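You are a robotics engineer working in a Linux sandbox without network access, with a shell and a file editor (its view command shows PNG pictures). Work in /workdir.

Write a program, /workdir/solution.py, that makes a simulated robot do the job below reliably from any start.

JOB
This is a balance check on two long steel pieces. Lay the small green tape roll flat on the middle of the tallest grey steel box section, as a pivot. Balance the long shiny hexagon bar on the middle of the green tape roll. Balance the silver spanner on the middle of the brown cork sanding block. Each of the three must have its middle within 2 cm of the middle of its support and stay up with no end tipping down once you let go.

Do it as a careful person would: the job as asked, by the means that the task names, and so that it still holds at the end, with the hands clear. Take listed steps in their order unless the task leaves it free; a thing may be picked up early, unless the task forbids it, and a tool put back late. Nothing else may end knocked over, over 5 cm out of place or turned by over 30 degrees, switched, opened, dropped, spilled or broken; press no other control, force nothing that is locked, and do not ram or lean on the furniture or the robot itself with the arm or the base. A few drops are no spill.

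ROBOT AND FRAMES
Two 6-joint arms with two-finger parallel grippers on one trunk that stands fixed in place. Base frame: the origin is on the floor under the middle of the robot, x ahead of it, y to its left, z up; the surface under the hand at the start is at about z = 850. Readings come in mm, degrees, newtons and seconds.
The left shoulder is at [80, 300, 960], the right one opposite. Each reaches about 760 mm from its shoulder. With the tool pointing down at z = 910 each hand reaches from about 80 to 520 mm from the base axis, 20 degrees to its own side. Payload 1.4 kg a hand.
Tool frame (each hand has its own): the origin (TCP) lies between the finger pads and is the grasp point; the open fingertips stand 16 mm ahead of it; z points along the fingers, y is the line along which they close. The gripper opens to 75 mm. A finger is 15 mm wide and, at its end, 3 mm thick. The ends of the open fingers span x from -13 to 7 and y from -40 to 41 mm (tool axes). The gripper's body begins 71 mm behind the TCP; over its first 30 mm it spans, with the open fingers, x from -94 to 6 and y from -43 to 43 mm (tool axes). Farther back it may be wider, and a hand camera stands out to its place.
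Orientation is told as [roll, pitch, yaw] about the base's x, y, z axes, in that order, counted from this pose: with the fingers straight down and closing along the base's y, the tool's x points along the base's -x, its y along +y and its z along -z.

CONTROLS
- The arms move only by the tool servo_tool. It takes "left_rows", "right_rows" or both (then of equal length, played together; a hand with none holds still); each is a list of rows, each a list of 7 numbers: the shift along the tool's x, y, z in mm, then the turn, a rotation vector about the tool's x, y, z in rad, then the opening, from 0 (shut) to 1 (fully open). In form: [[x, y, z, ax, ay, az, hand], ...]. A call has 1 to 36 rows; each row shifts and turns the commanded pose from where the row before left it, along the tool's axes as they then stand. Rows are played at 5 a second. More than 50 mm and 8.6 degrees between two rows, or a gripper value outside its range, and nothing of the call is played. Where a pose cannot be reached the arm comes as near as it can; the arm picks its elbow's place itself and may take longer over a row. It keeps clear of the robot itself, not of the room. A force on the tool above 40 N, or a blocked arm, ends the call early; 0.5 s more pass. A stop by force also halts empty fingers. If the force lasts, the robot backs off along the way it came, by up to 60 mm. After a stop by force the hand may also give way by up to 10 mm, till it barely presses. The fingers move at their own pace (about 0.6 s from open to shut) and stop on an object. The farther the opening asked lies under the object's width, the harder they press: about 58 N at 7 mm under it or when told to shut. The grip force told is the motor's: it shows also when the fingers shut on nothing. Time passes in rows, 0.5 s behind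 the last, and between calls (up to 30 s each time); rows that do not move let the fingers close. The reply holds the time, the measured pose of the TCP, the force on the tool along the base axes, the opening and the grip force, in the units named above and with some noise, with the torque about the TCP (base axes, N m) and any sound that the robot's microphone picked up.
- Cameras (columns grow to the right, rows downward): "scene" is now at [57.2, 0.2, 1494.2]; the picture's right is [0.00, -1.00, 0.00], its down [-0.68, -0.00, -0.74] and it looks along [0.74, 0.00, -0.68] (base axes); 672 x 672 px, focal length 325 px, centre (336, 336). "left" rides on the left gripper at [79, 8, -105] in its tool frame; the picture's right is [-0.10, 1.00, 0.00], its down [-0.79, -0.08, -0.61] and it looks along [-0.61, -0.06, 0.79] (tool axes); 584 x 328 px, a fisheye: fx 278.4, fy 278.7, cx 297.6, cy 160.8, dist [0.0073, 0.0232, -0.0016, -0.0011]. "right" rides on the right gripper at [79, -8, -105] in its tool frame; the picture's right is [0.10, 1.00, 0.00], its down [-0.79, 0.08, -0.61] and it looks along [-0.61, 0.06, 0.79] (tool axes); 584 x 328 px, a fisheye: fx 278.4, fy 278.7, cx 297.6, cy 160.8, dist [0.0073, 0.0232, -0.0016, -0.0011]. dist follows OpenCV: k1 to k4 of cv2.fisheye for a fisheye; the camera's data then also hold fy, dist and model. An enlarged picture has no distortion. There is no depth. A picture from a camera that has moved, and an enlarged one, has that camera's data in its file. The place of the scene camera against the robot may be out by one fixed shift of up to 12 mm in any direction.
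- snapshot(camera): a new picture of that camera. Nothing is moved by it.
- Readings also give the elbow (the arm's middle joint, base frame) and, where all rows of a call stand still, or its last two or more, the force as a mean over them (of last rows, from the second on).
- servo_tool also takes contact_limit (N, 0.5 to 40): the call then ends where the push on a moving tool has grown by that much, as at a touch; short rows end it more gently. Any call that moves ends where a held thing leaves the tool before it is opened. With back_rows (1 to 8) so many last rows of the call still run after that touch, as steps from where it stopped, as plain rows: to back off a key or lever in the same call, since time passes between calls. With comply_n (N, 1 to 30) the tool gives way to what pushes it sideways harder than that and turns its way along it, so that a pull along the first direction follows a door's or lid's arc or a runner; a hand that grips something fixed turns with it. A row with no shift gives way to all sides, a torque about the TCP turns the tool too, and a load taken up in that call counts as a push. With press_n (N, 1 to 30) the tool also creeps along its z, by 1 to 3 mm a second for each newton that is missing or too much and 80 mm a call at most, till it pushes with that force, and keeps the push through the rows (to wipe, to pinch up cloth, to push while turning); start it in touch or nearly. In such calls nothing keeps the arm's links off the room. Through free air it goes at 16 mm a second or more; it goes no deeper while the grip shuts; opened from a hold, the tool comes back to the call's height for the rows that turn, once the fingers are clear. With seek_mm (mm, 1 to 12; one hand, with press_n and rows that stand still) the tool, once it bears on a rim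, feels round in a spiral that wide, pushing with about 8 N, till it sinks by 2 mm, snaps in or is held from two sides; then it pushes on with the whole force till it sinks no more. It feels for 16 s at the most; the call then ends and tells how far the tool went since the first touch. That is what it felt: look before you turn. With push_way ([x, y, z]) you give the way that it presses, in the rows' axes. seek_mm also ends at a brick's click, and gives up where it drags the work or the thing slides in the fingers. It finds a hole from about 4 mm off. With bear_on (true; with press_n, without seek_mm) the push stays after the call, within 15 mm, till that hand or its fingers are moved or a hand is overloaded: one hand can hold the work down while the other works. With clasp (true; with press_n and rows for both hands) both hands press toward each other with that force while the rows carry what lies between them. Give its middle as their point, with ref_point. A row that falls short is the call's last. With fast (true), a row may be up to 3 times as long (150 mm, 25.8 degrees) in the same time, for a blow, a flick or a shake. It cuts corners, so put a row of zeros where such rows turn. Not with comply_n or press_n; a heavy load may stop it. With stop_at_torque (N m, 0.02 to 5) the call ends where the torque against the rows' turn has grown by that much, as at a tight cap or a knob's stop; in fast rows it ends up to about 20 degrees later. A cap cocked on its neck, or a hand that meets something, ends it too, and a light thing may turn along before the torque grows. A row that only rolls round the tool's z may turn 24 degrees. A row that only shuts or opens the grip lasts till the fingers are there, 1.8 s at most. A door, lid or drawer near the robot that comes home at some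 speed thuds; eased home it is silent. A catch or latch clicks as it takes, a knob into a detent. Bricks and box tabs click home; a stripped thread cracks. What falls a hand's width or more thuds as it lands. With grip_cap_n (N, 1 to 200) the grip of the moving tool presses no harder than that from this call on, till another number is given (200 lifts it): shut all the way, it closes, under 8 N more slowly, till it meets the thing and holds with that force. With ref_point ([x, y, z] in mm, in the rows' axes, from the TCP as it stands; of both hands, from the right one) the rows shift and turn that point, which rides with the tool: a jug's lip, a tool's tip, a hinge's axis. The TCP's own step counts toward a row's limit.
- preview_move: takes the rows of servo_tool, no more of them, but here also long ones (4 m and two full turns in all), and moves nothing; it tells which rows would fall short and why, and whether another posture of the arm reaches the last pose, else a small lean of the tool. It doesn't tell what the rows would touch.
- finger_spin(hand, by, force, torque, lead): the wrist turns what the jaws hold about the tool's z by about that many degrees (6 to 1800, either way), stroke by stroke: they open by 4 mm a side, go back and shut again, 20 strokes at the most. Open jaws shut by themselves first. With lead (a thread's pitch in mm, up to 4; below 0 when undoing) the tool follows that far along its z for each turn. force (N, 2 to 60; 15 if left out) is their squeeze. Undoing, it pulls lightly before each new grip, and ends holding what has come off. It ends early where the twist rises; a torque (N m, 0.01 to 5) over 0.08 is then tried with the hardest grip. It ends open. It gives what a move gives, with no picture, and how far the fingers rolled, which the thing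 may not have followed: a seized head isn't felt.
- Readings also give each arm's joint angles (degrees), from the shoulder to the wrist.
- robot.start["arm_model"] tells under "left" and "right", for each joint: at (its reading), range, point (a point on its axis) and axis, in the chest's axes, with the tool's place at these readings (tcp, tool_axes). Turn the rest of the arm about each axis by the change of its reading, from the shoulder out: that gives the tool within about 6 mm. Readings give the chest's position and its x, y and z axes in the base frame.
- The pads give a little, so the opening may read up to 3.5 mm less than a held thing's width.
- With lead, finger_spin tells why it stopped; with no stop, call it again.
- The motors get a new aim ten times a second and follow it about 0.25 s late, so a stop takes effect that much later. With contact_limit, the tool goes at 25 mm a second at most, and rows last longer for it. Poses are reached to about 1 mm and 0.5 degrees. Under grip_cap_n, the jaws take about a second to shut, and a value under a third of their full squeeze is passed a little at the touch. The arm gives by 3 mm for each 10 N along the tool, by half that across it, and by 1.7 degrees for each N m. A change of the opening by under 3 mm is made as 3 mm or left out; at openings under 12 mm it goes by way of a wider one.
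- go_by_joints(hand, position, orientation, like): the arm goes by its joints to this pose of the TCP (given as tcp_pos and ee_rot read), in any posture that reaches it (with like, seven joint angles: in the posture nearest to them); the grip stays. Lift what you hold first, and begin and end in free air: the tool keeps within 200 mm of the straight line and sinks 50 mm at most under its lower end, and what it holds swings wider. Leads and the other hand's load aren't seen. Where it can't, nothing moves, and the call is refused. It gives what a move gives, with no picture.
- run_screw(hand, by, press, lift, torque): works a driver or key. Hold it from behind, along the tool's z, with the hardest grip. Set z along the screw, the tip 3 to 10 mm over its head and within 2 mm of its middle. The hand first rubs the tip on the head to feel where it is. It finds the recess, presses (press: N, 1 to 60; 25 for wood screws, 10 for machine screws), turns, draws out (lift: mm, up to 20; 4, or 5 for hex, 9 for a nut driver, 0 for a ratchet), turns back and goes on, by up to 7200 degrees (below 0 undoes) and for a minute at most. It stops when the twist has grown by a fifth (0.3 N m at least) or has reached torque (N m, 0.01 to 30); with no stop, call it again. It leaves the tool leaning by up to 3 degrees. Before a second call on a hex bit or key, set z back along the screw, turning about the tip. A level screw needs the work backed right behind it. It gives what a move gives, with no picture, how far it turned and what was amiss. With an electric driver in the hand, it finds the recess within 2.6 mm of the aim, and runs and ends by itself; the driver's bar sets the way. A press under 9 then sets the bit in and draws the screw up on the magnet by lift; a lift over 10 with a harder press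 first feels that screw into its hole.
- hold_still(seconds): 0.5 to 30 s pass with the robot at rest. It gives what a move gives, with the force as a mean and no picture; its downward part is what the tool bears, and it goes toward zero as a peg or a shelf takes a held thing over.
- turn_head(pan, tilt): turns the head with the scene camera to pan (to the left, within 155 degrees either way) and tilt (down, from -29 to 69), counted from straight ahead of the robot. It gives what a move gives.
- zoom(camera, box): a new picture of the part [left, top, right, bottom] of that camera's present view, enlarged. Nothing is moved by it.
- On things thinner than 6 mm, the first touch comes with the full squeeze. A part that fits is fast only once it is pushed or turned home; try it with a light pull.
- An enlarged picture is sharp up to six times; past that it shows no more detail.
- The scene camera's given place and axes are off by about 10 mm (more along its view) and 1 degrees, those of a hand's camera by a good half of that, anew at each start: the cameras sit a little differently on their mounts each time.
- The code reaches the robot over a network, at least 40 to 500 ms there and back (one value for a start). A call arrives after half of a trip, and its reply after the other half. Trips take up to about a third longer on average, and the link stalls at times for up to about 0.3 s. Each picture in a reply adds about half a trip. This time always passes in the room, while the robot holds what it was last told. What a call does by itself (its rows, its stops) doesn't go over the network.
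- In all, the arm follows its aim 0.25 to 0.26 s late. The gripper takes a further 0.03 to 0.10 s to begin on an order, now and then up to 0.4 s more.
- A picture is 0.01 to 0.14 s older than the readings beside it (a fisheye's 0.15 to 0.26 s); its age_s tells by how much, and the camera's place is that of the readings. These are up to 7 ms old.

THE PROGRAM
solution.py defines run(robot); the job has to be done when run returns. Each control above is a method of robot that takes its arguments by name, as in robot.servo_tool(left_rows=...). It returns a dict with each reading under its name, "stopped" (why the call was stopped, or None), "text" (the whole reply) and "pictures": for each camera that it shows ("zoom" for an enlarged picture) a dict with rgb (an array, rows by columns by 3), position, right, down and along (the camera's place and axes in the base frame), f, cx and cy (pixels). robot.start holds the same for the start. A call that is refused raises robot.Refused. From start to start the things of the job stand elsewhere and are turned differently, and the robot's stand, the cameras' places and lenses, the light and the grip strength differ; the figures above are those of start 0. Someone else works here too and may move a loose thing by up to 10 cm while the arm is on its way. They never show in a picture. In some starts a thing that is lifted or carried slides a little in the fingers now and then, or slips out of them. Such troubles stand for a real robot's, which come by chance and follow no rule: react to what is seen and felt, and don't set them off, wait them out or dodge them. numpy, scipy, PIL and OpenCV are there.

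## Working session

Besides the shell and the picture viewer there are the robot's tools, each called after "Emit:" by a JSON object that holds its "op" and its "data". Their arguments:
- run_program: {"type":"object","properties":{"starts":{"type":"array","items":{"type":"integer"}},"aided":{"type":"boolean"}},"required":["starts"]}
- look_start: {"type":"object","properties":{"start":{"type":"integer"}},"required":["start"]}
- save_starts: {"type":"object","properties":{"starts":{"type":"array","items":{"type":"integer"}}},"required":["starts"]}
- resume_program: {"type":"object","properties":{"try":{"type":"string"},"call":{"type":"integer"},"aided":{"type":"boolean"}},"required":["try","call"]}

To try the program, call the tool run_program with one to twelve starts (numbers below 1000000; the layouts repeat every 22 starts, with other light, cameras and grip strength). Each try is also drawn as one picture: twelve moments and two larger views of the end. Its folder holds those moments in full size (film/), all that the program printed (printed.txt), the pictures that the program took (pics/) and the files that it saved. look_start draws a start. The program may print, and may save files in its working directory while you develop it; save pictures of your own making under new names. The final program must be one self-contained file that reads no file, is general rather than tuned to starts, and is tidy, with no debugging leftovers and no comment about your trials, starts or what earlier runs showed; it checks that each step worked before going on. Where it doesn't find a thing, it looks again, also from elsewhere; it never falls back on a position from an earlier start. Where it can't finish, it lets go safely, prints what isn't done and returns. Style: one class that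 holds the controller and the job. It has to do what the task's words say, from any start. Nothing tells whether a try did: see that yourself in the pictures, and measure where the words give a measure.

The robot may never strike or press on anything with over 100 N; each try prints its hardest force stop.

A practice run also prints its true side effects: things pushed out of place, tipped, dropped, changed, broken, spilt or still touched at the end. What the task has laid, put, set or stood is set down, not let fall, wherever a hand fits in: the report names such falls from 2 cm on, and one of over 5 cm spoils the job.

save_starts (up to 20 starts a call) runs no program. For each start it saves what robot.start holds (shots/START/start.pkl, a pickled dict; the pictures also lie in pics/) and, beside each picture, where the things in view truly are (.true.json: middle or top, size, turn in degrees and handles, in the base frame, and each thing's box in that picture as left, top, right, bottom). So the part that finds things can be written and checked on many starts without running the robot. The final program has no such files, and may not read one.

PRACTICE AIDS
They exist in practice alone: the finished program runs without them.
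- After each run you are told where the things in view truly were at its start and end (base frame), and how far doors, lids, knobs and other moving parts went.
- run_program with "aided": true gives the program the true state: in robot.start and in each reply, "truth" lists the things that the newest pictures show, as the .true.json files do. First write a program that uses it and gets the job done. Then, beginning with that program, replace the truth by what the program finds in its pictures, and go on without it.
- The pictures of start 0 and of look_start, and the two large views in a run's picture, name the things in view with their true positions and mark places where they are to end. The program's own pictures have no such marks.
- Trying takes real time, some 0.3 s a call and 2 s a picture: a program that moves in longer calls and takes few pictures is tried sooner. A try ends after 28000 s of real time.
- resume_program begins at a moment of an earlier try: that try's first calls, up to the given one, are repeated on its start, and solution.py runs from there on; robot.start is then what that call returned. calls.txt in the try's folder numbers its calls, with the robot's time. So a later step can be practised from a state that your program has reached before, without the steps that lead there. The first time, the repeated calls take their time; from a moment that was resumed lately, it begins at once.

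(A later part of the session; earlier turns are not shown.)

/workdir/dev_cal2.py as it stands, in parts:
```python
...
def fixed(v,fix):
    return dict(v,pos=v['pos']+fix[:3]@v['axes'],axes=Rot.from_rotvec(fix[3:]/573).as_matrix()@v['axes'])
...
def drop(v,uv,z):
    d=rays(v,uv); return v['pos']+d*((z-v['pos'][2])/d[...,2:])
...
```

```bash
cd /workdir && cat > dev_cal5.py <<'E'
from dev_cal3 import *
st,out=pickle.load(open('view/views7.pkl','rb'))
J=[0,1,3,4,5,6]
def fk(m,q):
    R=np.eye(3); t=np.zeros(3)
    for k in J:
        Q=Rot.from_rotvec(np.array(m['axis'][k])/np.linalg.norm(m['axis'][k])*np.radians(q[k]-m['at'][k])).as_matrix(); c=np.array(m['point'][k])+[0,0,960]
        t=t+R@(c-Q@c); R=R@Q
    return R,t
def true_view(v,m,q,x):
    R,t=fk(m,q); dq=np.zeros(7); dq[J]=x[6:12]+x[18:24]*(np.array(q)-m['at'])[J]/100; R2,t2=fk(m,np.array(q)+dq)
    Q=Rot.from_rotvec(np.radians(x[15:18])).as_matrix(); b=np.array(m['point'][0])+[0,0,960]; R2=Q@R2; t2=Q@(t2-b)+b+x[12:15]
    D=R2@R.T
    return fixed(dict(v,pos=t2+D@(v['pos']-t),axes=v['axes']@D.T),x[:6]),D,t2-D@t
log=pickle.load(open('runs/007_start0/log.pkl','rb'))
for h in('left','right'):
    m=st['arm_model'][h]; O=[o for o in out if o[0]==h]; z=[1e-3]
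    for name,pr in (('j+m+shift',[8,8,12,8,8,8]+[3]*6+[15]*3+z*9),('+baserot',[8,8,12,8,8,8]+[3]*6+[15]*3+[1]*3+z*6),('+scale',[8,8,12,8,8,8]+[3]*6+[15]*3+z*3+[2]*6)):
        res=lambda x:[(drop(true_view(v,m,last[h+'_joint angles'],x)[0],r[1][::8],850)[:,:2]-r[2][::8]) for _,v,last,r in O]
        x=least_squares(lambda x:np.r_[np.concatenate([a.ravel()/np.sqrt(len(a))*3 for a in res(x)]),x/pr],np.zeros(24),x_scale=pr).x
        print(h,name,'mount',np.round(x[:6],1),'dq',np.round(x[6:12],2),'shift',np.round(x[12:15],1),np.round(x[15:],2),'\n   rms',np.round([np.sqrt((a*a).sum(1).mean()) for a in res(x)],1))
        if name=='j+m+shift':
            for _,v,last,r in O[::4]:
                w,D,t=true_view(v,m,last[h+'_joint angles'],x); p=np.array(last[h+'_tcp_pos']); print('     ',p,np.round(D@p+t-p,1))
            for tag,rep,last in log:
                if tag in('heldpic','jaw') and last[h+'_opening']>10 and last[h+'_opening']<20:
                    c=[t for t in rep['truth'] if t['name']=='hexagon bar'][0]; w,D,t=true_view(v,m,last[h+'_joint angles'],x); p=np.array(last[h+'_tcp_pos']); R=Rot.from_euler('xyz',last[h+'_ee_rot'],degrees=True).as_matrix()@np.diag([-1,1,-1])
                    print('   bar in tool: read',np.round(R.T@(c['centre']-p),1),'model',np.round((D@R).T@(c['centre']-D@p-t),1))
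E
python3 dev_cal5.py
```

```text
left j+m+shift mount [ 1.1 -2.8 -8.8  9.8  1.2 -1.3] dq [-0.11  0.18 -0.32 -1.68  0.95 -4.96] shift [-7.4 -5.2  1.4] [-0. -0.  0. -0.  0. -0. -0.  0.  0.] 
   rms [1.3 1.7 1.5 0.9 1.6 0.8 1.2 0.7 2.  1.4 1.8 1.5 1.7 1.8 1.4 1.3]
      [395.8 299.5 886.6] [1.4 2.  0.5]
      [440.1 298.9 999.8] [-0.7  1.7  2.5]
      [ 540.7  299.5 1003.5] [0.7 2.4 3.7]
      [ 426.5   -8.8 1005.1] [ 3.6 -4.6  3.9]
   bar in tool: read [-2.4 -3.1  8.5] model [ 1.4 -1.5 11.8]
   bar in tool: read [-3.4 -3.8  7.9] model [ 0.6 -2.9 11.5]
   bar in tool: read [-2.7  1.5  8.7] model [ 0.8 -1.  12.6]
   bar in tool: read [-2.5  2.2  7.8] model [ 1.3 -0.2 12. ]
   bar in tool: read [-1.5  3.1  9.1] model [ 2.   0.4 13. ]
   bar in tool: read [-5.1  1.4 11.8] model [ 0.7 -1.6 13.2]
   bar in tool: read [ 0.5 -0.7  9.1] model [ 1.   0.6 13.6]
   bar in tool: read [-0.6 -2.8 12. ] model [ 1.7 -2.1 14.2]
   bar in tool: read [-3.1 -1.3  8.2] model [ 2.4 -0.7 12.9]
   bar in tool: read [-5.7 -2.8 14.5] model [ 1.9 -2.2 15.8]
   bar in tool: read [-0.4 -2.7 11.1] model [ 3.6 -2.  14.4]
left +baserot mount [ 2.2  0.4 -9.5  7.4  1.8 -0.7] dq [ 0.    1.16 -0.34 -1.99  1.1  -4.87] shift [-9.3 -5.1 -1.8] [-0.2  -0.94 -0.   -0.    0.   -0.   -0.    0.    0.  ] 
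   rms [0.7 1.5 1.2 0.8 1.1 0.7 0.7 0.6 1.6 1.4 1.  1.5 1.  1.3 0.9 1.2]
left +scale mount [ 1.9 -3.7 -6.   7.   2.4 -1. ] dq [-0.07 -1.25  0.16 -0.78  1.07 -4.82] shift [-2.9 -6.1 -3. ] [-0.   -0.    0.    0.53  1.84  0.26 -0.79 -0.14  0.12] 
   rms [0.7 1.8 1.2 0.8 1.2 0.8 1.2 0.7 1.7 1.1 1.  1.4 1.1 2.1 0.8 0.8]
right j+m+shift mount [  4.6  -5.3 -16.7  -0.4  -1.2   1.9] dq [ 0.19 -0.13  0.15 -1.95  1.1   0.04] shift [-5.9  1.8  2.1] [ 0. -0.  0. -0.  0. -0.  0. -0.  0.] 
   rms [1.2 1.2 1.1 0.7 1.9 0.6 0.9 1.1 1.2 0.7 1.7 1.7 1.4 2.  1.4 1.1]
      [ 396.2 -300.9  884. ] [ 1.6 -0.3  1. ]
      [ 441.9 -299.1 1004.4] [ 1.7 -0.1  3.1]
      [ 537.8 -298.5 1001.2] [1.5 0.3 4.6]
      [ 426.6    8.9 1004.8] [0.7 5.4 4.8]
   bar in tool: read [-5.   4.5 10.7] model [-1.4 -0.8 15.4]
right +baserot mount [  3.3  -1.9 -17.7  -2.8  -2.7   2.4] dq [ 0.28  0.74  0.14 -2.28  1.28  0.23] shift [-8.   1.7 -1.4] [ 0.22 -0.86  0.03 -0.    0.   -0.   -0.   -0.    0.  ] 
   rms [0.8 1.  1.  0.5 1.4 0.5 0.7 1.  0.9 0.7 1.2 1.6 0.5 1.  1.  1.1]
right +scale mount [  3.7  -5.7 -14.3  -1.9  -2.1   1.4] dq [ 0.16 -1.87  1.09 -1.19  1.2   0.09] shift [-0.4  3.1 -3. ] [ 0.   -0.    0.    0.9   1.96  0.13 -0.73 -0.78  0.09] 
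   rms [1.  1.1 1.  0.6 1.6 0.6 0.9 1.1 1.  0.7 1.3 1.4 1.  1.6 0.9 0.7]
```

```bash
cd /workdir && ls && cat kin.py && cat explore_base.py
```

```text
dev_cal.py
dev_cal2.py
dev_cal3.py
dev_cal4.py
dev_cal5.py
dev_cal6.py
dev_fric.py
dev_list.py
dev_t.py
explore_base.py
kin.py
pics
runs
shots
solution.py
start0
view
import numpy as np, pickle, json
def frame(az,tilt):
    a,t=np.broadcast_arrays(np.radians(az),np.radians(tilt))
    z=np.stack([np.cos(a)*np.sin(t),np.sin(a)*np.sin(t),-np.cos(t)],-1)
    y=np.stack([-np.sin(a),np.cos(a),0*a],-1)
    return np.stack([np.cross(y,z),y,z],-1)
def geom(start,h):
    m=start['arm_model'][h]; P=np.array(m['point'])+start['chest position']; A=np.array(m['axis']); T=np.array(m['tool_axes'])
    tcp=np.array(m['tcp'])+start['chest position']
    w6=P[6]+A[6]*((P[5]-P[6])@A[6])
    g=dict(base=np.array([P[0,0],P[0,1],P[1,2]]),off=np.linalg.norm((P[1]-P[0])[:2]),l1=np.linalg.norm(P[3]-P[1]),l2=np.linalg.norm(P[4]-P[3]),l3=np.linalg.norm(w6-P[4]),w=T@(w6-tcp))
    u,v=P[3]-P[1],P[4]-P[3]
    g['bend']=m['at'][3]-np.degrees(np.arccos(u@v/g['l1']/g['l2']))
    return g
def ik(g,p,R):
    w=p+R@g['w']-g['base']; r=np.hypot(w[...,0],w[...,1]); e=w*[1,1,0]/r[...,None]
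    z=R[...,2]; zr=(z*e).sum(-1); psi=np.arctan2(zr,z[...,2])%(2*np.pi)
    side=np.degrees(np.arccos(np.clip(np.hypot(zr,z[...,2]),0,1)))
    a6=-np.cos(psi)[...,None]*e+np.sin(psi)[...,None]*[0,0,1]
    roll=np.degrees(np.arccos(np.clip(-(R[...,0]*a6).sum(-1),-1,1)))
    a=r-g['off']-g['l3']*np.sin(psi); b=w[...,2]-g['l3']*np.cos(psi); D=np.hypot(a,b)
    el=np.arccos(np.clip((D*D-g['l1']**2-g['l2']**2)/(2*g['l1']*g['l2']),-1,1))
    q2=np.degrees(np.arctan2(a,b)-np.arctan2(g['l2']*np.sin(el),g['l1']+g['l2']*np.cos(el)))
    q4=np.degrees(el)+g['bend']; q5=np.degrees(psi)-q2-q4
    return dict(q2=q2,q4=q4,q5=q5,side=side,roll=roll,slack=g['l1']+g['l2']-D)
def margin(g,p,R):
    q=ik(g,p,R)
    return np.minimum.reduce([q['slack'],88-np.abs(q['q5']),88-q['side'],118-q['roll'],170-q['q4']])
def truth(s):
    T={}
    for c in ['scene','left','right']:
        for t in json.load(open(f'/workdir/shots/{s}/pics/000_{c}.true.json'))['things']: T.setdefault(t['name'],t)
    return T
if __name__=='__main__':
    from scipy.spatial.transform import Rotation as Rot
    for s in (0,1,3,13):
        st=pickle.load(open(f'shots/{s}/start.pkl','rb'))
        for h in ('left','right'): print({k:np.round(v,1).tolist() for k,v in geom(st,h).items()})
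    log=pickle.load(open('runs/003_start0/log.pkl','rb')); st=log[0][1]
    for tag,rep in log[::5]:
        if 'left_tcp_pos' in rep:
            h='right';R=Rot.from_euler('xyz',rep[h+'_ee_rot'],degrees=True).as_matrix()@np.diag([-1,1,-1])
            print({k:round(float(v),1) for k,v in ik(geom(st,h),np.array(rep[h+'_tcp_pos']),R).items()},rep[h+'_joint angles'])
    az=np.arange(-110,111,5.)
    for s in range(22):
        T=truth(s); out=[]
        for n,z,azs in (('insulating tape',869,az),('tall box section',965,az),('tall box section',985,az),('hexagon bar',869,np.array([0.])),('spanner',869,np.array([0.])),('sanding block',915,az)):
            o=[]
            for h in ('left','right'):
                g=geom(st,h); p=np.array([*T[n]['centre'][:2],z])
                ok=[t for t in range(0,70,1) if (margin(g,p,frame(azs,t))>2).any()]
                o.append('%2d'%ok[0] if ok else '--')
            out.append(n[:6]+str(z)+' '+'/'.join(o))
        print(s,' | '.join(out))
import numpy as np, pickle, time
from scipy.spatial.transform import Rotation as Rot
R0=np.diag([-1.,1,-1])
def frame(az,tilt):
    a,t=np.broadcast_arrays(np.radians(az),np.radians(tilt))
    z=np.stack([np.cos(a)*np.sin(t),np.sin(a)*np.sin(t),-np.cos(t)],-1)
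    y=np.stack([-np.sin(a),np.cos(a),0*a],-1)
    return np.stack([np.cross(y,z),y,z],-1)
def geom(start,h):
    m=start['arm_model'][h]; P=np.array(m['point'])+start['chest position']; A=np.array(m['axis']); T=np.array(m['tool_axes'])
    tcp=np.array(m['tcp'])+start['chest position']
    w6=P[6]+A[6]*((P[5]-P[6])@A[6])
    g=dict(base=np.array([P[0,0],P[0,1],P[1,2]]),off=np.linalg.norm((P[1]-P[0])[:2]),l1=np.linalg.norm(P[3]-P[1]),l2=np.linalg.norm(P[4]-P[3]),l3=np.linalg.norm(w6-P[4]),w=T@(w6-tcp))
    u,v=P[3]-P[1],P[4]-P[3]
    g['bend']=m['at'][3]-np.degrees(np.arccos(u@v/g['l1']/g['l2']))
    return g
def ik(g,p,R):
    w=p+R@g['w']-g['base']; r=np.hypot(w[...,0],w[...,1]); e=w*[1,1,0]/r[...,None]
    z=R[...,2]; zr=(z*e).sum(-1); psi=np.arctan2(zr,z[...,2])%(2*np.pi)
    side=np.degrees(np.arccos(np.clip(np.hypot(zr,z[...,2]),0,1)))
    a6=-np.cos(psi)[...,None]*e+np.sin(psi)[...,None]*[0,0,1]
    roll=np.degrees(np.arccos(np.clip(-(R[...,0]*a6).sum(-1),-1,1)))
    a=r-g['off']-g['l3']*np.sin(psi); b=w[...,2]-g['l3']*np.cos(psi); D=np.hypot(a,b)
    el=np.arccos(np.clip((D*D-g['l1']**2-g['l2']**2)/(2*g['l1']*g['l2']),-1,1))
    q2=np.degrees(np.arctan2(a,b)-np.arctan2(g['l2']*np.sin(el),g['l1']+g['l2']*np.cos(el)))
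    q4=np.degrees(el)+g['bend']; q5=np.degrees(psi)-q2-q4
    return dict(q2=q2,q4=q4,q5=q5,side=side,roll=roll,slack=g['l1']+g['l2']-D)
def margin(g,p,R):
    q=ik(g,p,R)
    return np.minimum.reduce([q['slack'],88-np.abs(q['q5']),88-q['side'],118-q['roll'],170-q['q4']])
class X:
    def __init__(s,robot):
        s.r=robot; s.last=robot.start; s.log=[]; s.T={}; s.grip={'left':1.,'right':1.}
        s.g={h:geom(robot.start,h) for h in s.grip}
        s.note(robot.start,'start'); s.cmd={h:s.pose(h) for h in s.grip}
    def note(s,rep,tag):
        if 'left_tcp_pos' in rep: s.last=rep
        s.log.append((tag,rep,{k:v for k,v in s.last.items() if k not in('pictures','truth')}))
        for t in (rep.get('truth') or []): s.T[t['name']]=t
        return rep
    def pose(s,h):
        return np.array(s.last[h+'_tcp_pos']),Rot.from_euler('xyz',s.last[h+'_ee_rot'],degrees=True).as_matrix()@R0
    def rows(s,h,p,R,grip,step=40,turn=7):
        p0,Ra=s.pose(h); rv=Rot.from_matrix(Ra.T@R).as_rotvec(); b=s.g[h]['base']
        def cyl(p): return np.array([np.hypot(*(p-b)[:2]),np.arctan2(p[1]-b[1],p[0]-b[0]),p[2]])
        c0,c1=cyl(p0),cyl(p); L=np.linalg.norm((c1-c0)*[1,max(c0[0],c1[0]),1])
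        n=int(max(1,np.ceil(L/step),np.ceil(np.degrees(np.linalg.norm(rv))/turn)))
        out=[]; pp,Rp=p0,Ra
        for i in range(1,n+1):
            c=c0+(c1-c0)*i/n; q=np.array([b[0]+c[0]*np.cos(c[1]),b[1]+c[0]*np.sin(c[1]),c[2]])
            if L<120: q=p0+(p-p0)*i/n
            Ri=Ra@Rot.from_rotvec(rv*i/n).as_matrix()
            out.append([*(Rp.T@(q-pp)),*(rv/n),grip]); pp,Rp=q,Ri
        return [[float(v) for v in r] for r in out]
    def move(s,h,p,R,grip=None,tag='move',step=40,**k):
        p=np.array(p,float)
        if grip is not None: s.grip[h]=grip
        rep=s.note(s.r.servo_tool(**{h+'_rows':s.rows(h,p,R,s.grip[h],step=step)},**k),tag)
        q,Q=s.pose(h); s.cmd[h]=(p,R)
        print(tag,h[0],'t',rep['time'],'at',q,'err',np.round(q-p,1),np.round(np.degrees(Rot.from_matrix(Q@R.T).as_rotvec()),1),(rep['stopped'] or '')[:17],'F',rep[h+'_contact_force'],'o',rep[h+'_opening'],rep[h+'_grasp_force'],'m %.0f'%margin(s.g[h],p,R), [k for k in rep if 'reach' in k or 'sound' in k or 'heard' in k])
        return rep
    def jaw(s,h,g,**k):
        s.grip[h]=g
        rep=s.note(s.r.servo_tool(**{h+'_rows':[[0,0,0,0,0,0,g]]*3},**k),'jaw')
        print('jaw',h[0],'t',rep['time'],s.pose(h)[0],'F',rep[h+'_contact_force'],'T',rep[h+'_wrist_torque'],'o',rep[h+'_opening'],rep[h+'_grasp_force'],rep['stopped'])
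    def snap(s,c,tag): return s.note(s.r.snapshot(camera=c),tag)
    def zoomat(s,p,tag,k=3):
        c=s.sc; d=np.array(p)-c['position']; u=c['cx']+c['f']*d@c['right']/(d@c['along']); v=c['cy']+c['f']*d@c['down']/(d@c['along'])
        w=336/k; u=np.clip(u,w,672-w); v=np.clip(v,w,672-w)
        return s.note(s.r.zoom(camera='scene',box=[int(u-w),int(v-w),int(u+w),int(v+w)]),tag)
    def polar(s,h,az,r,z):
        b=s.g[h]['base']; return np.array([b[0]+r*np.cos(np.radians(az)),b[1]+r*np.sin(np.radians(az)),z])
    def azim(s,h,p):
        b=s.g[h]['base']; return np.degrees(np.arctan2(p[1]-b[1],p[0]-b[0]))
    def park(s,h):
        sg=1 if h=='left' else -1
        s.move(h,s.polar(h,sg*70,240,1010),frame(sg*70,10),tag='park')
    def tr(s,*names):
        for n in names: print('   TRUE',{k:v for k,v in s.T[n].items() if k in('name','centre','yaw','tilt','foot_top_z','size')})
    def hold(s,h,t=0.5):
        rep=s.note(s.r.hold_still(seconds=t),'hold'); q,Q=s.pose(h); p,R=s.cmd[h]
        print('    hold t',rep['time'],'at',q,'err',np.round(q-p,1),np.round(np.degrees(Rot.from_matrix(Q@R.T).as_rotvec()),1),'F',rep[h+'_contact_force'],'T',rep[h+'_wrist_torque'])
    def settle(s,h,p,R,tol=1.5,n=8,tag='settle'):
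        p=np.array(p,float); hist=[]
        for i in range(n):
            q,Q=s.pose(h); e=np.linalg.norm(q-p); a=np.degrees(np.linalg.norm(Rot.from_matrix(Q@R.T).as_rotvec())); hist.append(round(float(e),1))
            if e<tol and a<0.7: break
            s.note(s.r.servo_tool(**{h+'_rows':s.rows(h,p,R,s.grip[h],step=15)}),tag)
        q,Q=s.pose(h); print(tag,h[0],hist,np.round(q-p,1),'F',s.last[h+'_contact_force'])
```

```bash
cd /workdir && cat solution.py | sed -n '1,400p' | tail -120; cat dev_cal.py dev_cal2.py
```

```text
import numpy as np, pickle, time
from scipy.spatial.transform import Rotation as Rot
R0=np.diag([-1.,1,-1])
def frame(az,tilt):
    a,t=np.broadcast_arrays(np.radians(az),np.radians(tilt))
    z=np.stack([np.cos(a)*np.sin(t),np.sin(a)*np.sin(t),-np.cos(t)],-1)
    y=np.stack([-np.sin(a),np.cos(a),0*a],-1)
    return np.stack([np.cross(y,z),y,z],-1)
def geom(start,h):
    m=start['arm_model'][h]; P=np.array(m['point'])+start['chest position']; A=np.array(m['axis']); T=np.array(m['tool_axes'])
    tcp=np.array(m['tcp'])+start['chest position']
    w6=P[6]+A[6]*((P[5]-P[6])@A[6])
    g=dict(base=np.array([P[0,0],P[0,1],P[1,2]]),off=np.linalg.norm((P[1]-P[0])[:2]),l1=np.linalg.norm(P[3]-P[1]),l2=np.linalg.norm(P[4]-P[3]),l3=np.linalg.norm(w6-P[4]),w=T@(w6-tcp))
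    u,v=P[3]-P[1],P[4]-P[3]
    g['bend']=m['at'][3]-np.degrees(np.arccos(u@v/g['l1']/g['l2']))
    return g
def ik(g,p,R):
    w=p+R@g['w']-g['base']; r=np.hypot(w[...,0],w[...,1]); e=w*[1,1,0]/r[...,None]
    z=R[...,2]; zr=(z*e).sum(-1); psi=np.arctan2(zr,z[...,2])%(2*np.pi)
    side=np.degrees(np.arccos(np.clip(np.hypot(zr,z[...,2]),0,1)))
    a6=-np.cos(psi)[...,None]*e+np.sin(psi)[...,None]*[0,0,1]
    roll=np.degrees(np.arccos(np.clip(-(R[...,0]*a6).sum(-1),-1,1)))
    a=r-g['off']-g['l3']*np.sin(psi); b=w[...,2]-g['l3']*np.cos(psi); D=np.hypot(a,b)
    el=np.arccos(np.clip((D*D-g['l1']**2-g['l2']**2)/(2*g['l1']*g['l2']),-1,1))
    q2=np.degrees(np.arctan2(a,b)-np.arctan2(g['l2']*np.sin(el),g['l1']+g['l2']*np.cos(el)))
    q4=np.degrees(el)+g['bend']; q5=np.degrees(psi)-q2-q4
    return dict(q2=q2,q4=q4,q5=q5,side=side,roll=roll,slack=g['l1']+g['l2']-D)
def margin(g,p,R):
    q=ik(g,p,R)
    return np.minimum.reduce([q['slack'],88-np.abs(q['q5']),88-q['side'],118-q['roll'],170-q['q4']])
class X:
    def __init__(s,robot):
        s.r=robot; s.last=robot.start; s.log=[]; s.T={}; s.grip={'left':1.,'right':1.}
        s.g={h:geom(robot.start,h) for h in s.grip}
        s.note(robot.start,'start'); s.cmd={h:s.pose(h) for h in s.grip}
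    def note(s,rep,tag):
        if 'left_tcp_pos' in rep: s.last=rep
        s.log.append((tag,rep,{k:v for k,v in s.last.items() if k not in('pictures','truth')}))
        for t in (rep.get('truth') or []): s.T[t['name']]=t
        return rep
    def pose(s,h):
        return np.array(s.last[h+'_tcp_pos']),Rot.from_euler('xyz',s.last[h+'_ee_rot'],degrees=True).as_matrix()@R0
    def rows(s,h,p,R,grip,step=40,turn=7):
        p0,Ra=s.pose(h); rv=Rot.from_matrix(Ra.T@R).as_rotvec(); b=s.g[h]['base']
        def cyl(p): return np.array([np.hypot(*(p-b)[:2]),np.arctan2(p[1]-b[1],p[0]-b[0]),p[2]])
        c0,c1=cyl(p0),cyl(p); L=np.linalg.norm((c1-c0)*[1,max(c0[0],c1[0]),1])
        n=int(max(1,np.ceil(L/step),np.ceil(np.degrees(np.linalg.norm(rv))/turn)))
        out=[]; pp,Rp=p0,Ra
        for i in range(1,n+1):
            c=c0+(c1-c0)*i/n; q=np.array([b[0]+c[0]*np.cos(c[1]),b[1]+c[0]*np.sin(c[1]),c[2]])
            if L<120: q=p0+(p-p0)*i/n
            Ri=Ra@Rot.from_rotvec(rv*i/n).as_matrix()
            out.append([*(Rp.T@(q-pp)),*(rv/n),grip]); pp,Rp=q,Ri
        return [[float(v) for v in r] for r in out]
    def move(s,h,p,R,grip=None,tag='move',step=40,**k):
        p=np.array(p,float)
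        if grip is not None: s.grip[h]=grip
        rep=s.note(s.r.servo_tool(**{h+'_rows':s.rows(h,p,R,s.grip[h],step=step)},**k),tag)
        q,Q=s.pose(h); s.cmd[h]=(p,R)
        print(tag,h[0],'t',rep['time'],'at',q,'err',np.round(q-p,1),np.round(np.degrees(Rot.from_matrix(Q@R.T).as_rotvec()),1),(rep['stopped'] or '')[:17],'F',rep[h+'_contact_force'],'o',rep[h+'_opening'],rep[h+'_grasp_force'],'m %.0f'%margin(s.g[h],p,R), [k for k in rep if 'reach' in k or 'sound' in k or 'heard' in k])
        return rep
    def jaw(s,h,g,**k):
        s.grip[h]=g
        rep=s.note(s.r.servo_tool(**{h+'_rows':[[0,0,0,0,0,0,g]]*3},**k),'jaw')
        print('jaw',h[0],'t',rep['time'],s.pose(h)[0],'F',rep[h+'_contact_force'],'T',rep[h+'_wrist_torque'],'o',rep[h+'_opening'],rep[h+'_grasp_force'],rep['stopped'])
    def snap(s,c,tag): return s.note(s.r.snapshot(camera=c),tag)
    def zoomat(s,p,tag,k=3):
        c=s.sc; d=np.array(p)-c['position']; u=c['cx']+c['f']*d@c['right']/(d@c['along']); v=c['cy']+c['f']*d@c['down']/(d@c['along'])
        w=336/k; u=np.clip(u,w,672-w); v=np.clip(v,w,672-w)
        return s.note(s.r.zoom(camera='scene',box=[int(u-w),int(v-w),int(u+w),int(v+w)]),tag)
    def polar(s,h,az,r,z):
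        b=s.g[h]['base']; return np.array([b[0]+r*np.cos(np.radians(az)),b[1]+r*np.sin(np.radians(az)),z])
    def azim(s,h,p):
        b=s.g[h]['base']; return np.degrees(np.arctan2(p[1]-b[1],p[0]-b[0]))
    def park(s,h):
        sg=1 if h=='left' else -1
        s.move(h,s.polar(h,sg*70,240,1010),frame(sg*70,10),tag='park')
    def tr(s,*names):
        for n in names: print('   TRUE',{k:v for k,v in s.T[n].items() if k in('name','centre','yaw','tilt','foot_top_z','size')})
    def hold(s,h,t=0.5):
        rep=s.note(s.r.hold_still(seconds=t),'hold'); q,Q=s.pose(h); p,R=s.cmd[h]
        print('    hold t',rep['time'],'at',q,'err',np.round(q-p,1),np.round(np.degrees(Rot.from_matrix(Q@R.T).as_rotvec()),1),'F',rep[h+'_contact_force'],'T',rep[h+'_wrist_torque'])
    def settle(s,h,p,R,tol=1.5,n=8,tag='settle'):
        p=np.array(p,float); hist=[]
        for i in range(n):
            q,Q=s.pose(h); e=np.linalg.norm(q-p); a=np.degrees(np.linalg.norm(Rot.from_matrix(Q@R.T).as_rotvec())); hist.append(round(float(e),1))
            if e<tol and a<0.7: break
            s.note(s.r.servo_tool(**{h+'_rows':s.rows(h,p,R,s.grip[h],step=15)}),tag)
        q,Q=s.pose(h); print(tag,h[0],hist,np.round(q-p,1),'F',s.last[h+'_contact_force'])
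def run(robot):
  x=X(robot)
  try:
    for h,sg in (('left',1),('right',-1)):
        p,R=x.pose(h); x.move(h,[p[0],p[1],990],frame(0,8)); x.park(h)
    x.note(robot.turn_head(pan=0,tilt=50),'head'); x.sc=x.snap('scene','scene')['pictures']['scene']
    for y in (-350,350,0): x.zoomat([550,y,860],'survey',2.7)
    for h,sg in (('left',1),('right',-1)):
        for az,r,z,yaw,tilt in ((0,380,1000,0,15),(-15,380,1000,-15,15),(0,380,1000,0,15),(0,380,1000,30,15),(0,380,1000,0,15),(0,330,1000,0,25),(0,380,1000,0,15),(0,480,1000,0,25),(-25,400,1000,10,20),(-20,450,1000,-70,25),(-20,380,1000,-25,35),(-40,480,1000,-40,25),(-40,480,1000,20,25),(-40,400,980,-10,5),(-10,330,1080,-10,25),(10,400,1000,-50,15),(-30,460,985,50,20),(-30,430,1000,-100,20)):
            p=x.polar(h,sg*az,r,z); R=frame(sg*yaw,tilt)
            if margin(x.g[h],p,R)<3: print('skip',az,r,z,yaw,tilt); continue
            x.move(h,p,R,tag='cal'); x.note(robot.hold_still(seconds=0.5),'hold'); x.snap(h,'cal')
        x.move(h,x.polar(h,0,380,1000),frame(0,15)); x.park(h)
    x.snap('scene','scene')
    c0=np.array(x.T['hexagon bar']['centre'])
    for h,sg in (('left',1),('right',-1)):
        c=np.array(x.T['hexagon bar']['centre']); x.tr('hexagon bar')
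        tilt=33; R=frame(x.T['hexagon bar']['yaw'],tilt); p=c-[8,0,0]; p[2]=865
        x.move(h,x.polar(h,-sg*20,420,990),frame(0,30),0.5)
        x.move(h,p+[-10,0,25],R,step=20); x.settle(h,p+[0,0,15],R); x.settle(h,p,R,tol=1.2)
        x.jaw(h,0,grip_cap_n=200); x.tr('hexagon bar'); g=x.pose(h)
        x.move(h,p+[-30,0,50],R,step=15,tag='held'); x.tr('hexagon bar')
        for az,r,z,yaw,tilt in ((-20,420,1020,0,33),(0,400,1020,0,33),(0,330,1020,0,33),(0,500,1020,0,33),(-20,420,1020,-50,33),(-20,420,1020,40,33),(-20,420,1050,0,15),(-20,420,1050,0,50),(-40,500,1020,-40,33),(-20,420,1020,0,33)):
            x.move(h,x.polar(h,sg*az,r,z),frame(sg*yaw,tilt),tag='held',step=30); x.snap('scene','heldpic'); x.tr('hexagon bar')
        p=np.array([470,0,865.])
        R=frame(0,33); x.move(h,p+[0,0,25],R,step=20); x.settle(h,p+[0,0,10],R); x.settle(h,p,R,tol=1.2); x.tr('hexagon bar'); x.jaw(h,0.4); x.tr('hexagon bar')
        x.move(h,p+[-10,0,40],R,step=10); x.move(h,x.polar(h,-sg*20,420,990),frame(0,30)); x.park(h); x.snap('scene','scene')
  finally:
    pickle.dump(x.log,open('log.pkl','wb'))
import numpy as np,cv2,pickle,time
from scipy.spatial.transform import Rotation as Rot
from scipy.optimize import least_squares
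def view(p,cam):
    return dict(cam=cam,rgb=p['rgb'],pos=np.array(p['position'],float),axes=np.array([p['right'],p['down'],p['along']],float),f=np.array([p['f'],p.get('fy',p['f'])]),c=np.array([p['cx'],p['cy']]),dist=p.get('dist'))
def project(v,P):
    q=(P-v['pos'])@v['axes'].T
    if v['dist'] is None: xy=q[...,:2]/np.maximum(q[...,2:],1e-3)
    else:
        r=np.hypot(q[...,0],q[...,1])+1e-9; t=np.arctan2(r,q[...,2]); xy=q[...,:2]*(t*np.polyval([*v['dist'][::-1],1],t*t)/r)[...,None]
    return xy*v['f']+v['c']
def ortho(v,z,x0,y0,shape,res=1.,img=None):
    i,j=np.mgrid[:shape[0],:shape[1]]
    uv=project(v,np.stack([x0+i*res,y0+j*res,np.full(shape,z)],-1)).astype(np.float32)
    im=v['rgb'] if img is None else img
    h,w=im.shape[:2]
    return cv2.remap(im,uv[...,0],uv[...,1],cv2.INTER_LINEAR),(uv[...,0]>=0)&(uv[...,0]<=w-1)&(uv[...,1]>=0)&(uv[...,1]<=h-1)
if __name__=='__main__':
    log=pickle.load(open('runs/005_start0/log.pkl','rb'))
    V=[(tag,view(p,k)) for tag,rep,last in log for k,p in rep.get('pictures',{}).items()]
    cal=[v for t,v in V if t=='cal']
    cv2.imwrite('view/a.png',np.vstack([np.hstack([v['rgb'][::-1,::-1] for v in cal[i:i+4]]) for i in (0,4)])[...,::-1])
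    sv=[v for t,v in V if t=='survey']
    M=np.zeros((600,1400,3),np.uint8)
    for v in (sv[0],sv[2],sv[1]):
        o,m=ortho(v,850,300,-700,M.shape[:2]); M[m]=o[m]
    o=[ortho(cal[i],850,300,-700,M.shape[:2])[0] for i in (0,4)]
    cv2.imwrite('view/b.png',np.vstack([M[::-1,::-1],np.hstack([o[1][:,:700],o[0][:,700:]])[:450][::-1,::-1]])[...,::-1])
    side=[v for t,v in V if t=='side'][0]
    cv2.imwrite('view/c.png',np.hstack([side['rgb']]+[v['rgb'] for t,v in V if t in('hover hexagon bar','set insulating tape') and v['cam']=='zoom'])[...,::-1])
from dev_cal import *
def fixed(v,fix):
    return dict(v,pos=v['pos']+fix[:3]@v['axes'],axes=Rot.from_rotvec(fix[3:]/573).as_matrix()@v['axes'])
def rays(v,uv):
    xy=(uv-v['c'])/v['f']
    if v['dist'] is None: q=np.concatenate([xy,np.ones_like(xy[...,:1])],-1)
    else:
        d=np.linalg.norm(xy,axis=-1,keepdims=True)+1e-9; t=d.copy()
        for _ in range(6): t=d/np.polyval([*v['dist'][::-1],1],t*t)
        q=np.concatenate([xy/d*np.sin(t),np.cos(t)],-1)
    return q@v['axes']
def drop(v,uv,z):
    d=rays(v,uv); return v['pos']+d*((z-v['pos'][2])/d[...,2:])
X0,Y0,SH=250,-700,(600,1400)
def tex(o):
    g=np.log(cv2.cvtColor(o,cv2.COLOR_RGB2GRAY).astype(np.float32)+20)
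    b=cv2.GaussianBlur(g,(0,0),1.3)-cv2.GaussianBlur(g,(0,0),4)
    return np.tanh(b/(2*np.sqrt(cv2.GaussianBlur(b*b,(0,0),12))+0.01))
def match(A,mA,B,mB,reach,half=24,step=24):
    out=[]; mA=cv2.erode(mA.astype(np.uint8),np.ones((2*half+9,)*2,np.uint8)); mB=cv2.erode(mB.astype(np.uint8),np.ones((2*half+9,)*2,np.uint8))
    e=half+reach
    for i in range(e,A.shape[0]-e,step):
        for j in range(e,A.shape[1]-e,step):
            if not(mA[i,j] and mB[i,j]): continue
            r=cv2.matchTemplate(B[i-e:i+e+1,j-e:j+e+1],A[i-half:i+half+1,j-half:j+half+1],cv2.TM_CCOEFF_NORMED)
            _,s,_,(b,a)=cv2.minMaxLoc(r)
            if s<0.45 or not(0<a<2*reach and 0<b<2*reach): continue
            w=r[a-1:a+2,b-1:b+2]; g=np.array([w[2,1]-w[0,1],w[1,2]-w[1,0]])/2; x=(w[2,2]+w[0,0]-w[0,2]-w[2,0])/4
            H=-np.array([[w[2,1]+w[0,1]-2*s,x],[x,w[1,2]+w[1,0]-2*s]])
            ev=np.linalg.eigvalsh(H)
            if ev[0]<0.2*ev[1]: continue
            d=np.linalg.solve(H,g)
            out.append([i,j,i+a-reach+d[0],j+b-reach+d[1],s])
    return np.array(out).reshape(-1,5)
def calibrate(scene,hands,z=850.,verbose=True):
    x=np.zeros(19); idx={'scene':0,'left':6,'right':12}
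    for reach,scales in ((40,(8,3,1.5)),(6,(1.,0.6))):
        ref=fixed(scene[0],x[:6]); M=np.zeros(SH+(3,),np.uint8); mM=np.zeros(SH,bool)
        for v in scene:
            o,m=ortho(fixed(v,x[:6]),z+x[18],X0,Y0,SH); M[m]=o[m]; mM|=m
        B=tex(M); obs=[]
        for v in hands:
            k=idx[v['cam']]; w=fixed(v,x[k:k+6]); o,m=ortho(w,z+x[18],X0,Y0,SH)
            i,j=np.mgrid[:SH[0],:SH[1]]; m&=np.hypot(i+X0-w['pos'][0],j+Y0-w['pos'][1])<1.7*(w['pos'][2]-z)
            p=match(tex(o),m,B,mM,reach)
            P=lambda a:np.c_[a+[X0,Y0],np.full(len(a),z+x[18])]
            obs.append((v,project(w,P(p[:,:2])),project(ref,P(p[:,2:4]))))
        prior=np.array([12,12,12,10,10,10]+[5,5,5,6,6,6]*2+[3.])
        def res(x,split=False):
            r=[(drop(fixed(v,x[idx[v['cam']]:idx[v['cam']]+6]),a,z+x[18])-drop(fixed(scene[0],x[:6]),b,z+x[18]))[:,:2] for v,a,b in obs]
            return r if split else np.concatenate(r)
        for sc in scales:
            for it in range(4):
                r=res(x); w=1/np.sqrt(1+(r*r).sum(1,keepdims=True)/sc**2)**(1 if sc>2 else 2)/sc
                f=lambda x:np.r_[(res(x)*w).ravel(),x/prior]
                x=least_squares(f,x,max_nfev=3).x
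        if verbose: print(reach,[(len(r),int((np.linalg.norm(r,axis=1)<1.2).sum())) for r in res(x,True)],np.round(x,1),np.median(np.linalg.norm(res(x),axis=1)))
    return x
if __name__=='__main__':
    log=pickle.load(open('runs/005_start0/log.pkl','rb'))
    V=[(tag,view(p,k if k!='zoom' else 'scene')) for tag,rep,last in log for k,p in rep.get('pictures',{}).items()]
    cal=[v for t,v in V if t=='cal']; sv=[v for t,v in V if t=='survey']; sv=[sv[0],sv[2],sv[1]]
    t=time.time(); x=calibrate(sv,cal); print(time.time()-t); np.save('view/x5.npy',x)
    for sub in ([0,1,2,4,5,6],[0,2,3,4,6,7]): print(np.round(calibrate(sv,[cal[i] for i in sub],verbose=False),1))
    M=np.zeros(SH+(3,),np.uint8)
    for v in sv:
        o,m=ortho(fixed(v,x[:6]),850,X0,Y0,SH); M[m]=o[m]
    g=cv2.cvtColor(M,cv2.COLOR_RGB2GRAY)
    for y in range(-500,600,100):
        i,j=750-X0-20,y-Y0-20; w=g[i:i+41,j:j+41].astype(float); m=w<(np.median(w[0])+w.min())/2; a,b=np.nonzero(m); print(y,np.round([a.mean()-20,b.mean()-20],1),m.sum(),end=' | ')
    for t,v in V:
        if t in('cal','survey'):
            k={'scene':0,'left':6,'right':12}[v['cam']]
            o=[]
            for w in (v,fixed(v,x[k:k+6])):
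                im,m=ortho(w,869,452-50,-259-50,(201,201),0.5); hsv=cv2.cvtColor(im,cv2.COLOR_RGB2HSV); g=((hsv[...,0]>40)&(hsv[...,0]<85)&(hsv[...,1]>80)).astype(np.uint8)
                cs,hi=cv2.findContours(g,cv2.RETR_CCOMP,cv2.CHAIN_APPROX_NONE)
                for c,h in zip(cs,hi[0] if len(cs) else []):
                    if h[3]>=0 and len(c)>100: e=cv2.fitEllipse(c); o.append((np.round(np.array(e[0][::-1])/2-50,1),np.round(np.array(e[1])/2,1)))
            if o: print('\n',v['cam'],o,end='')
```

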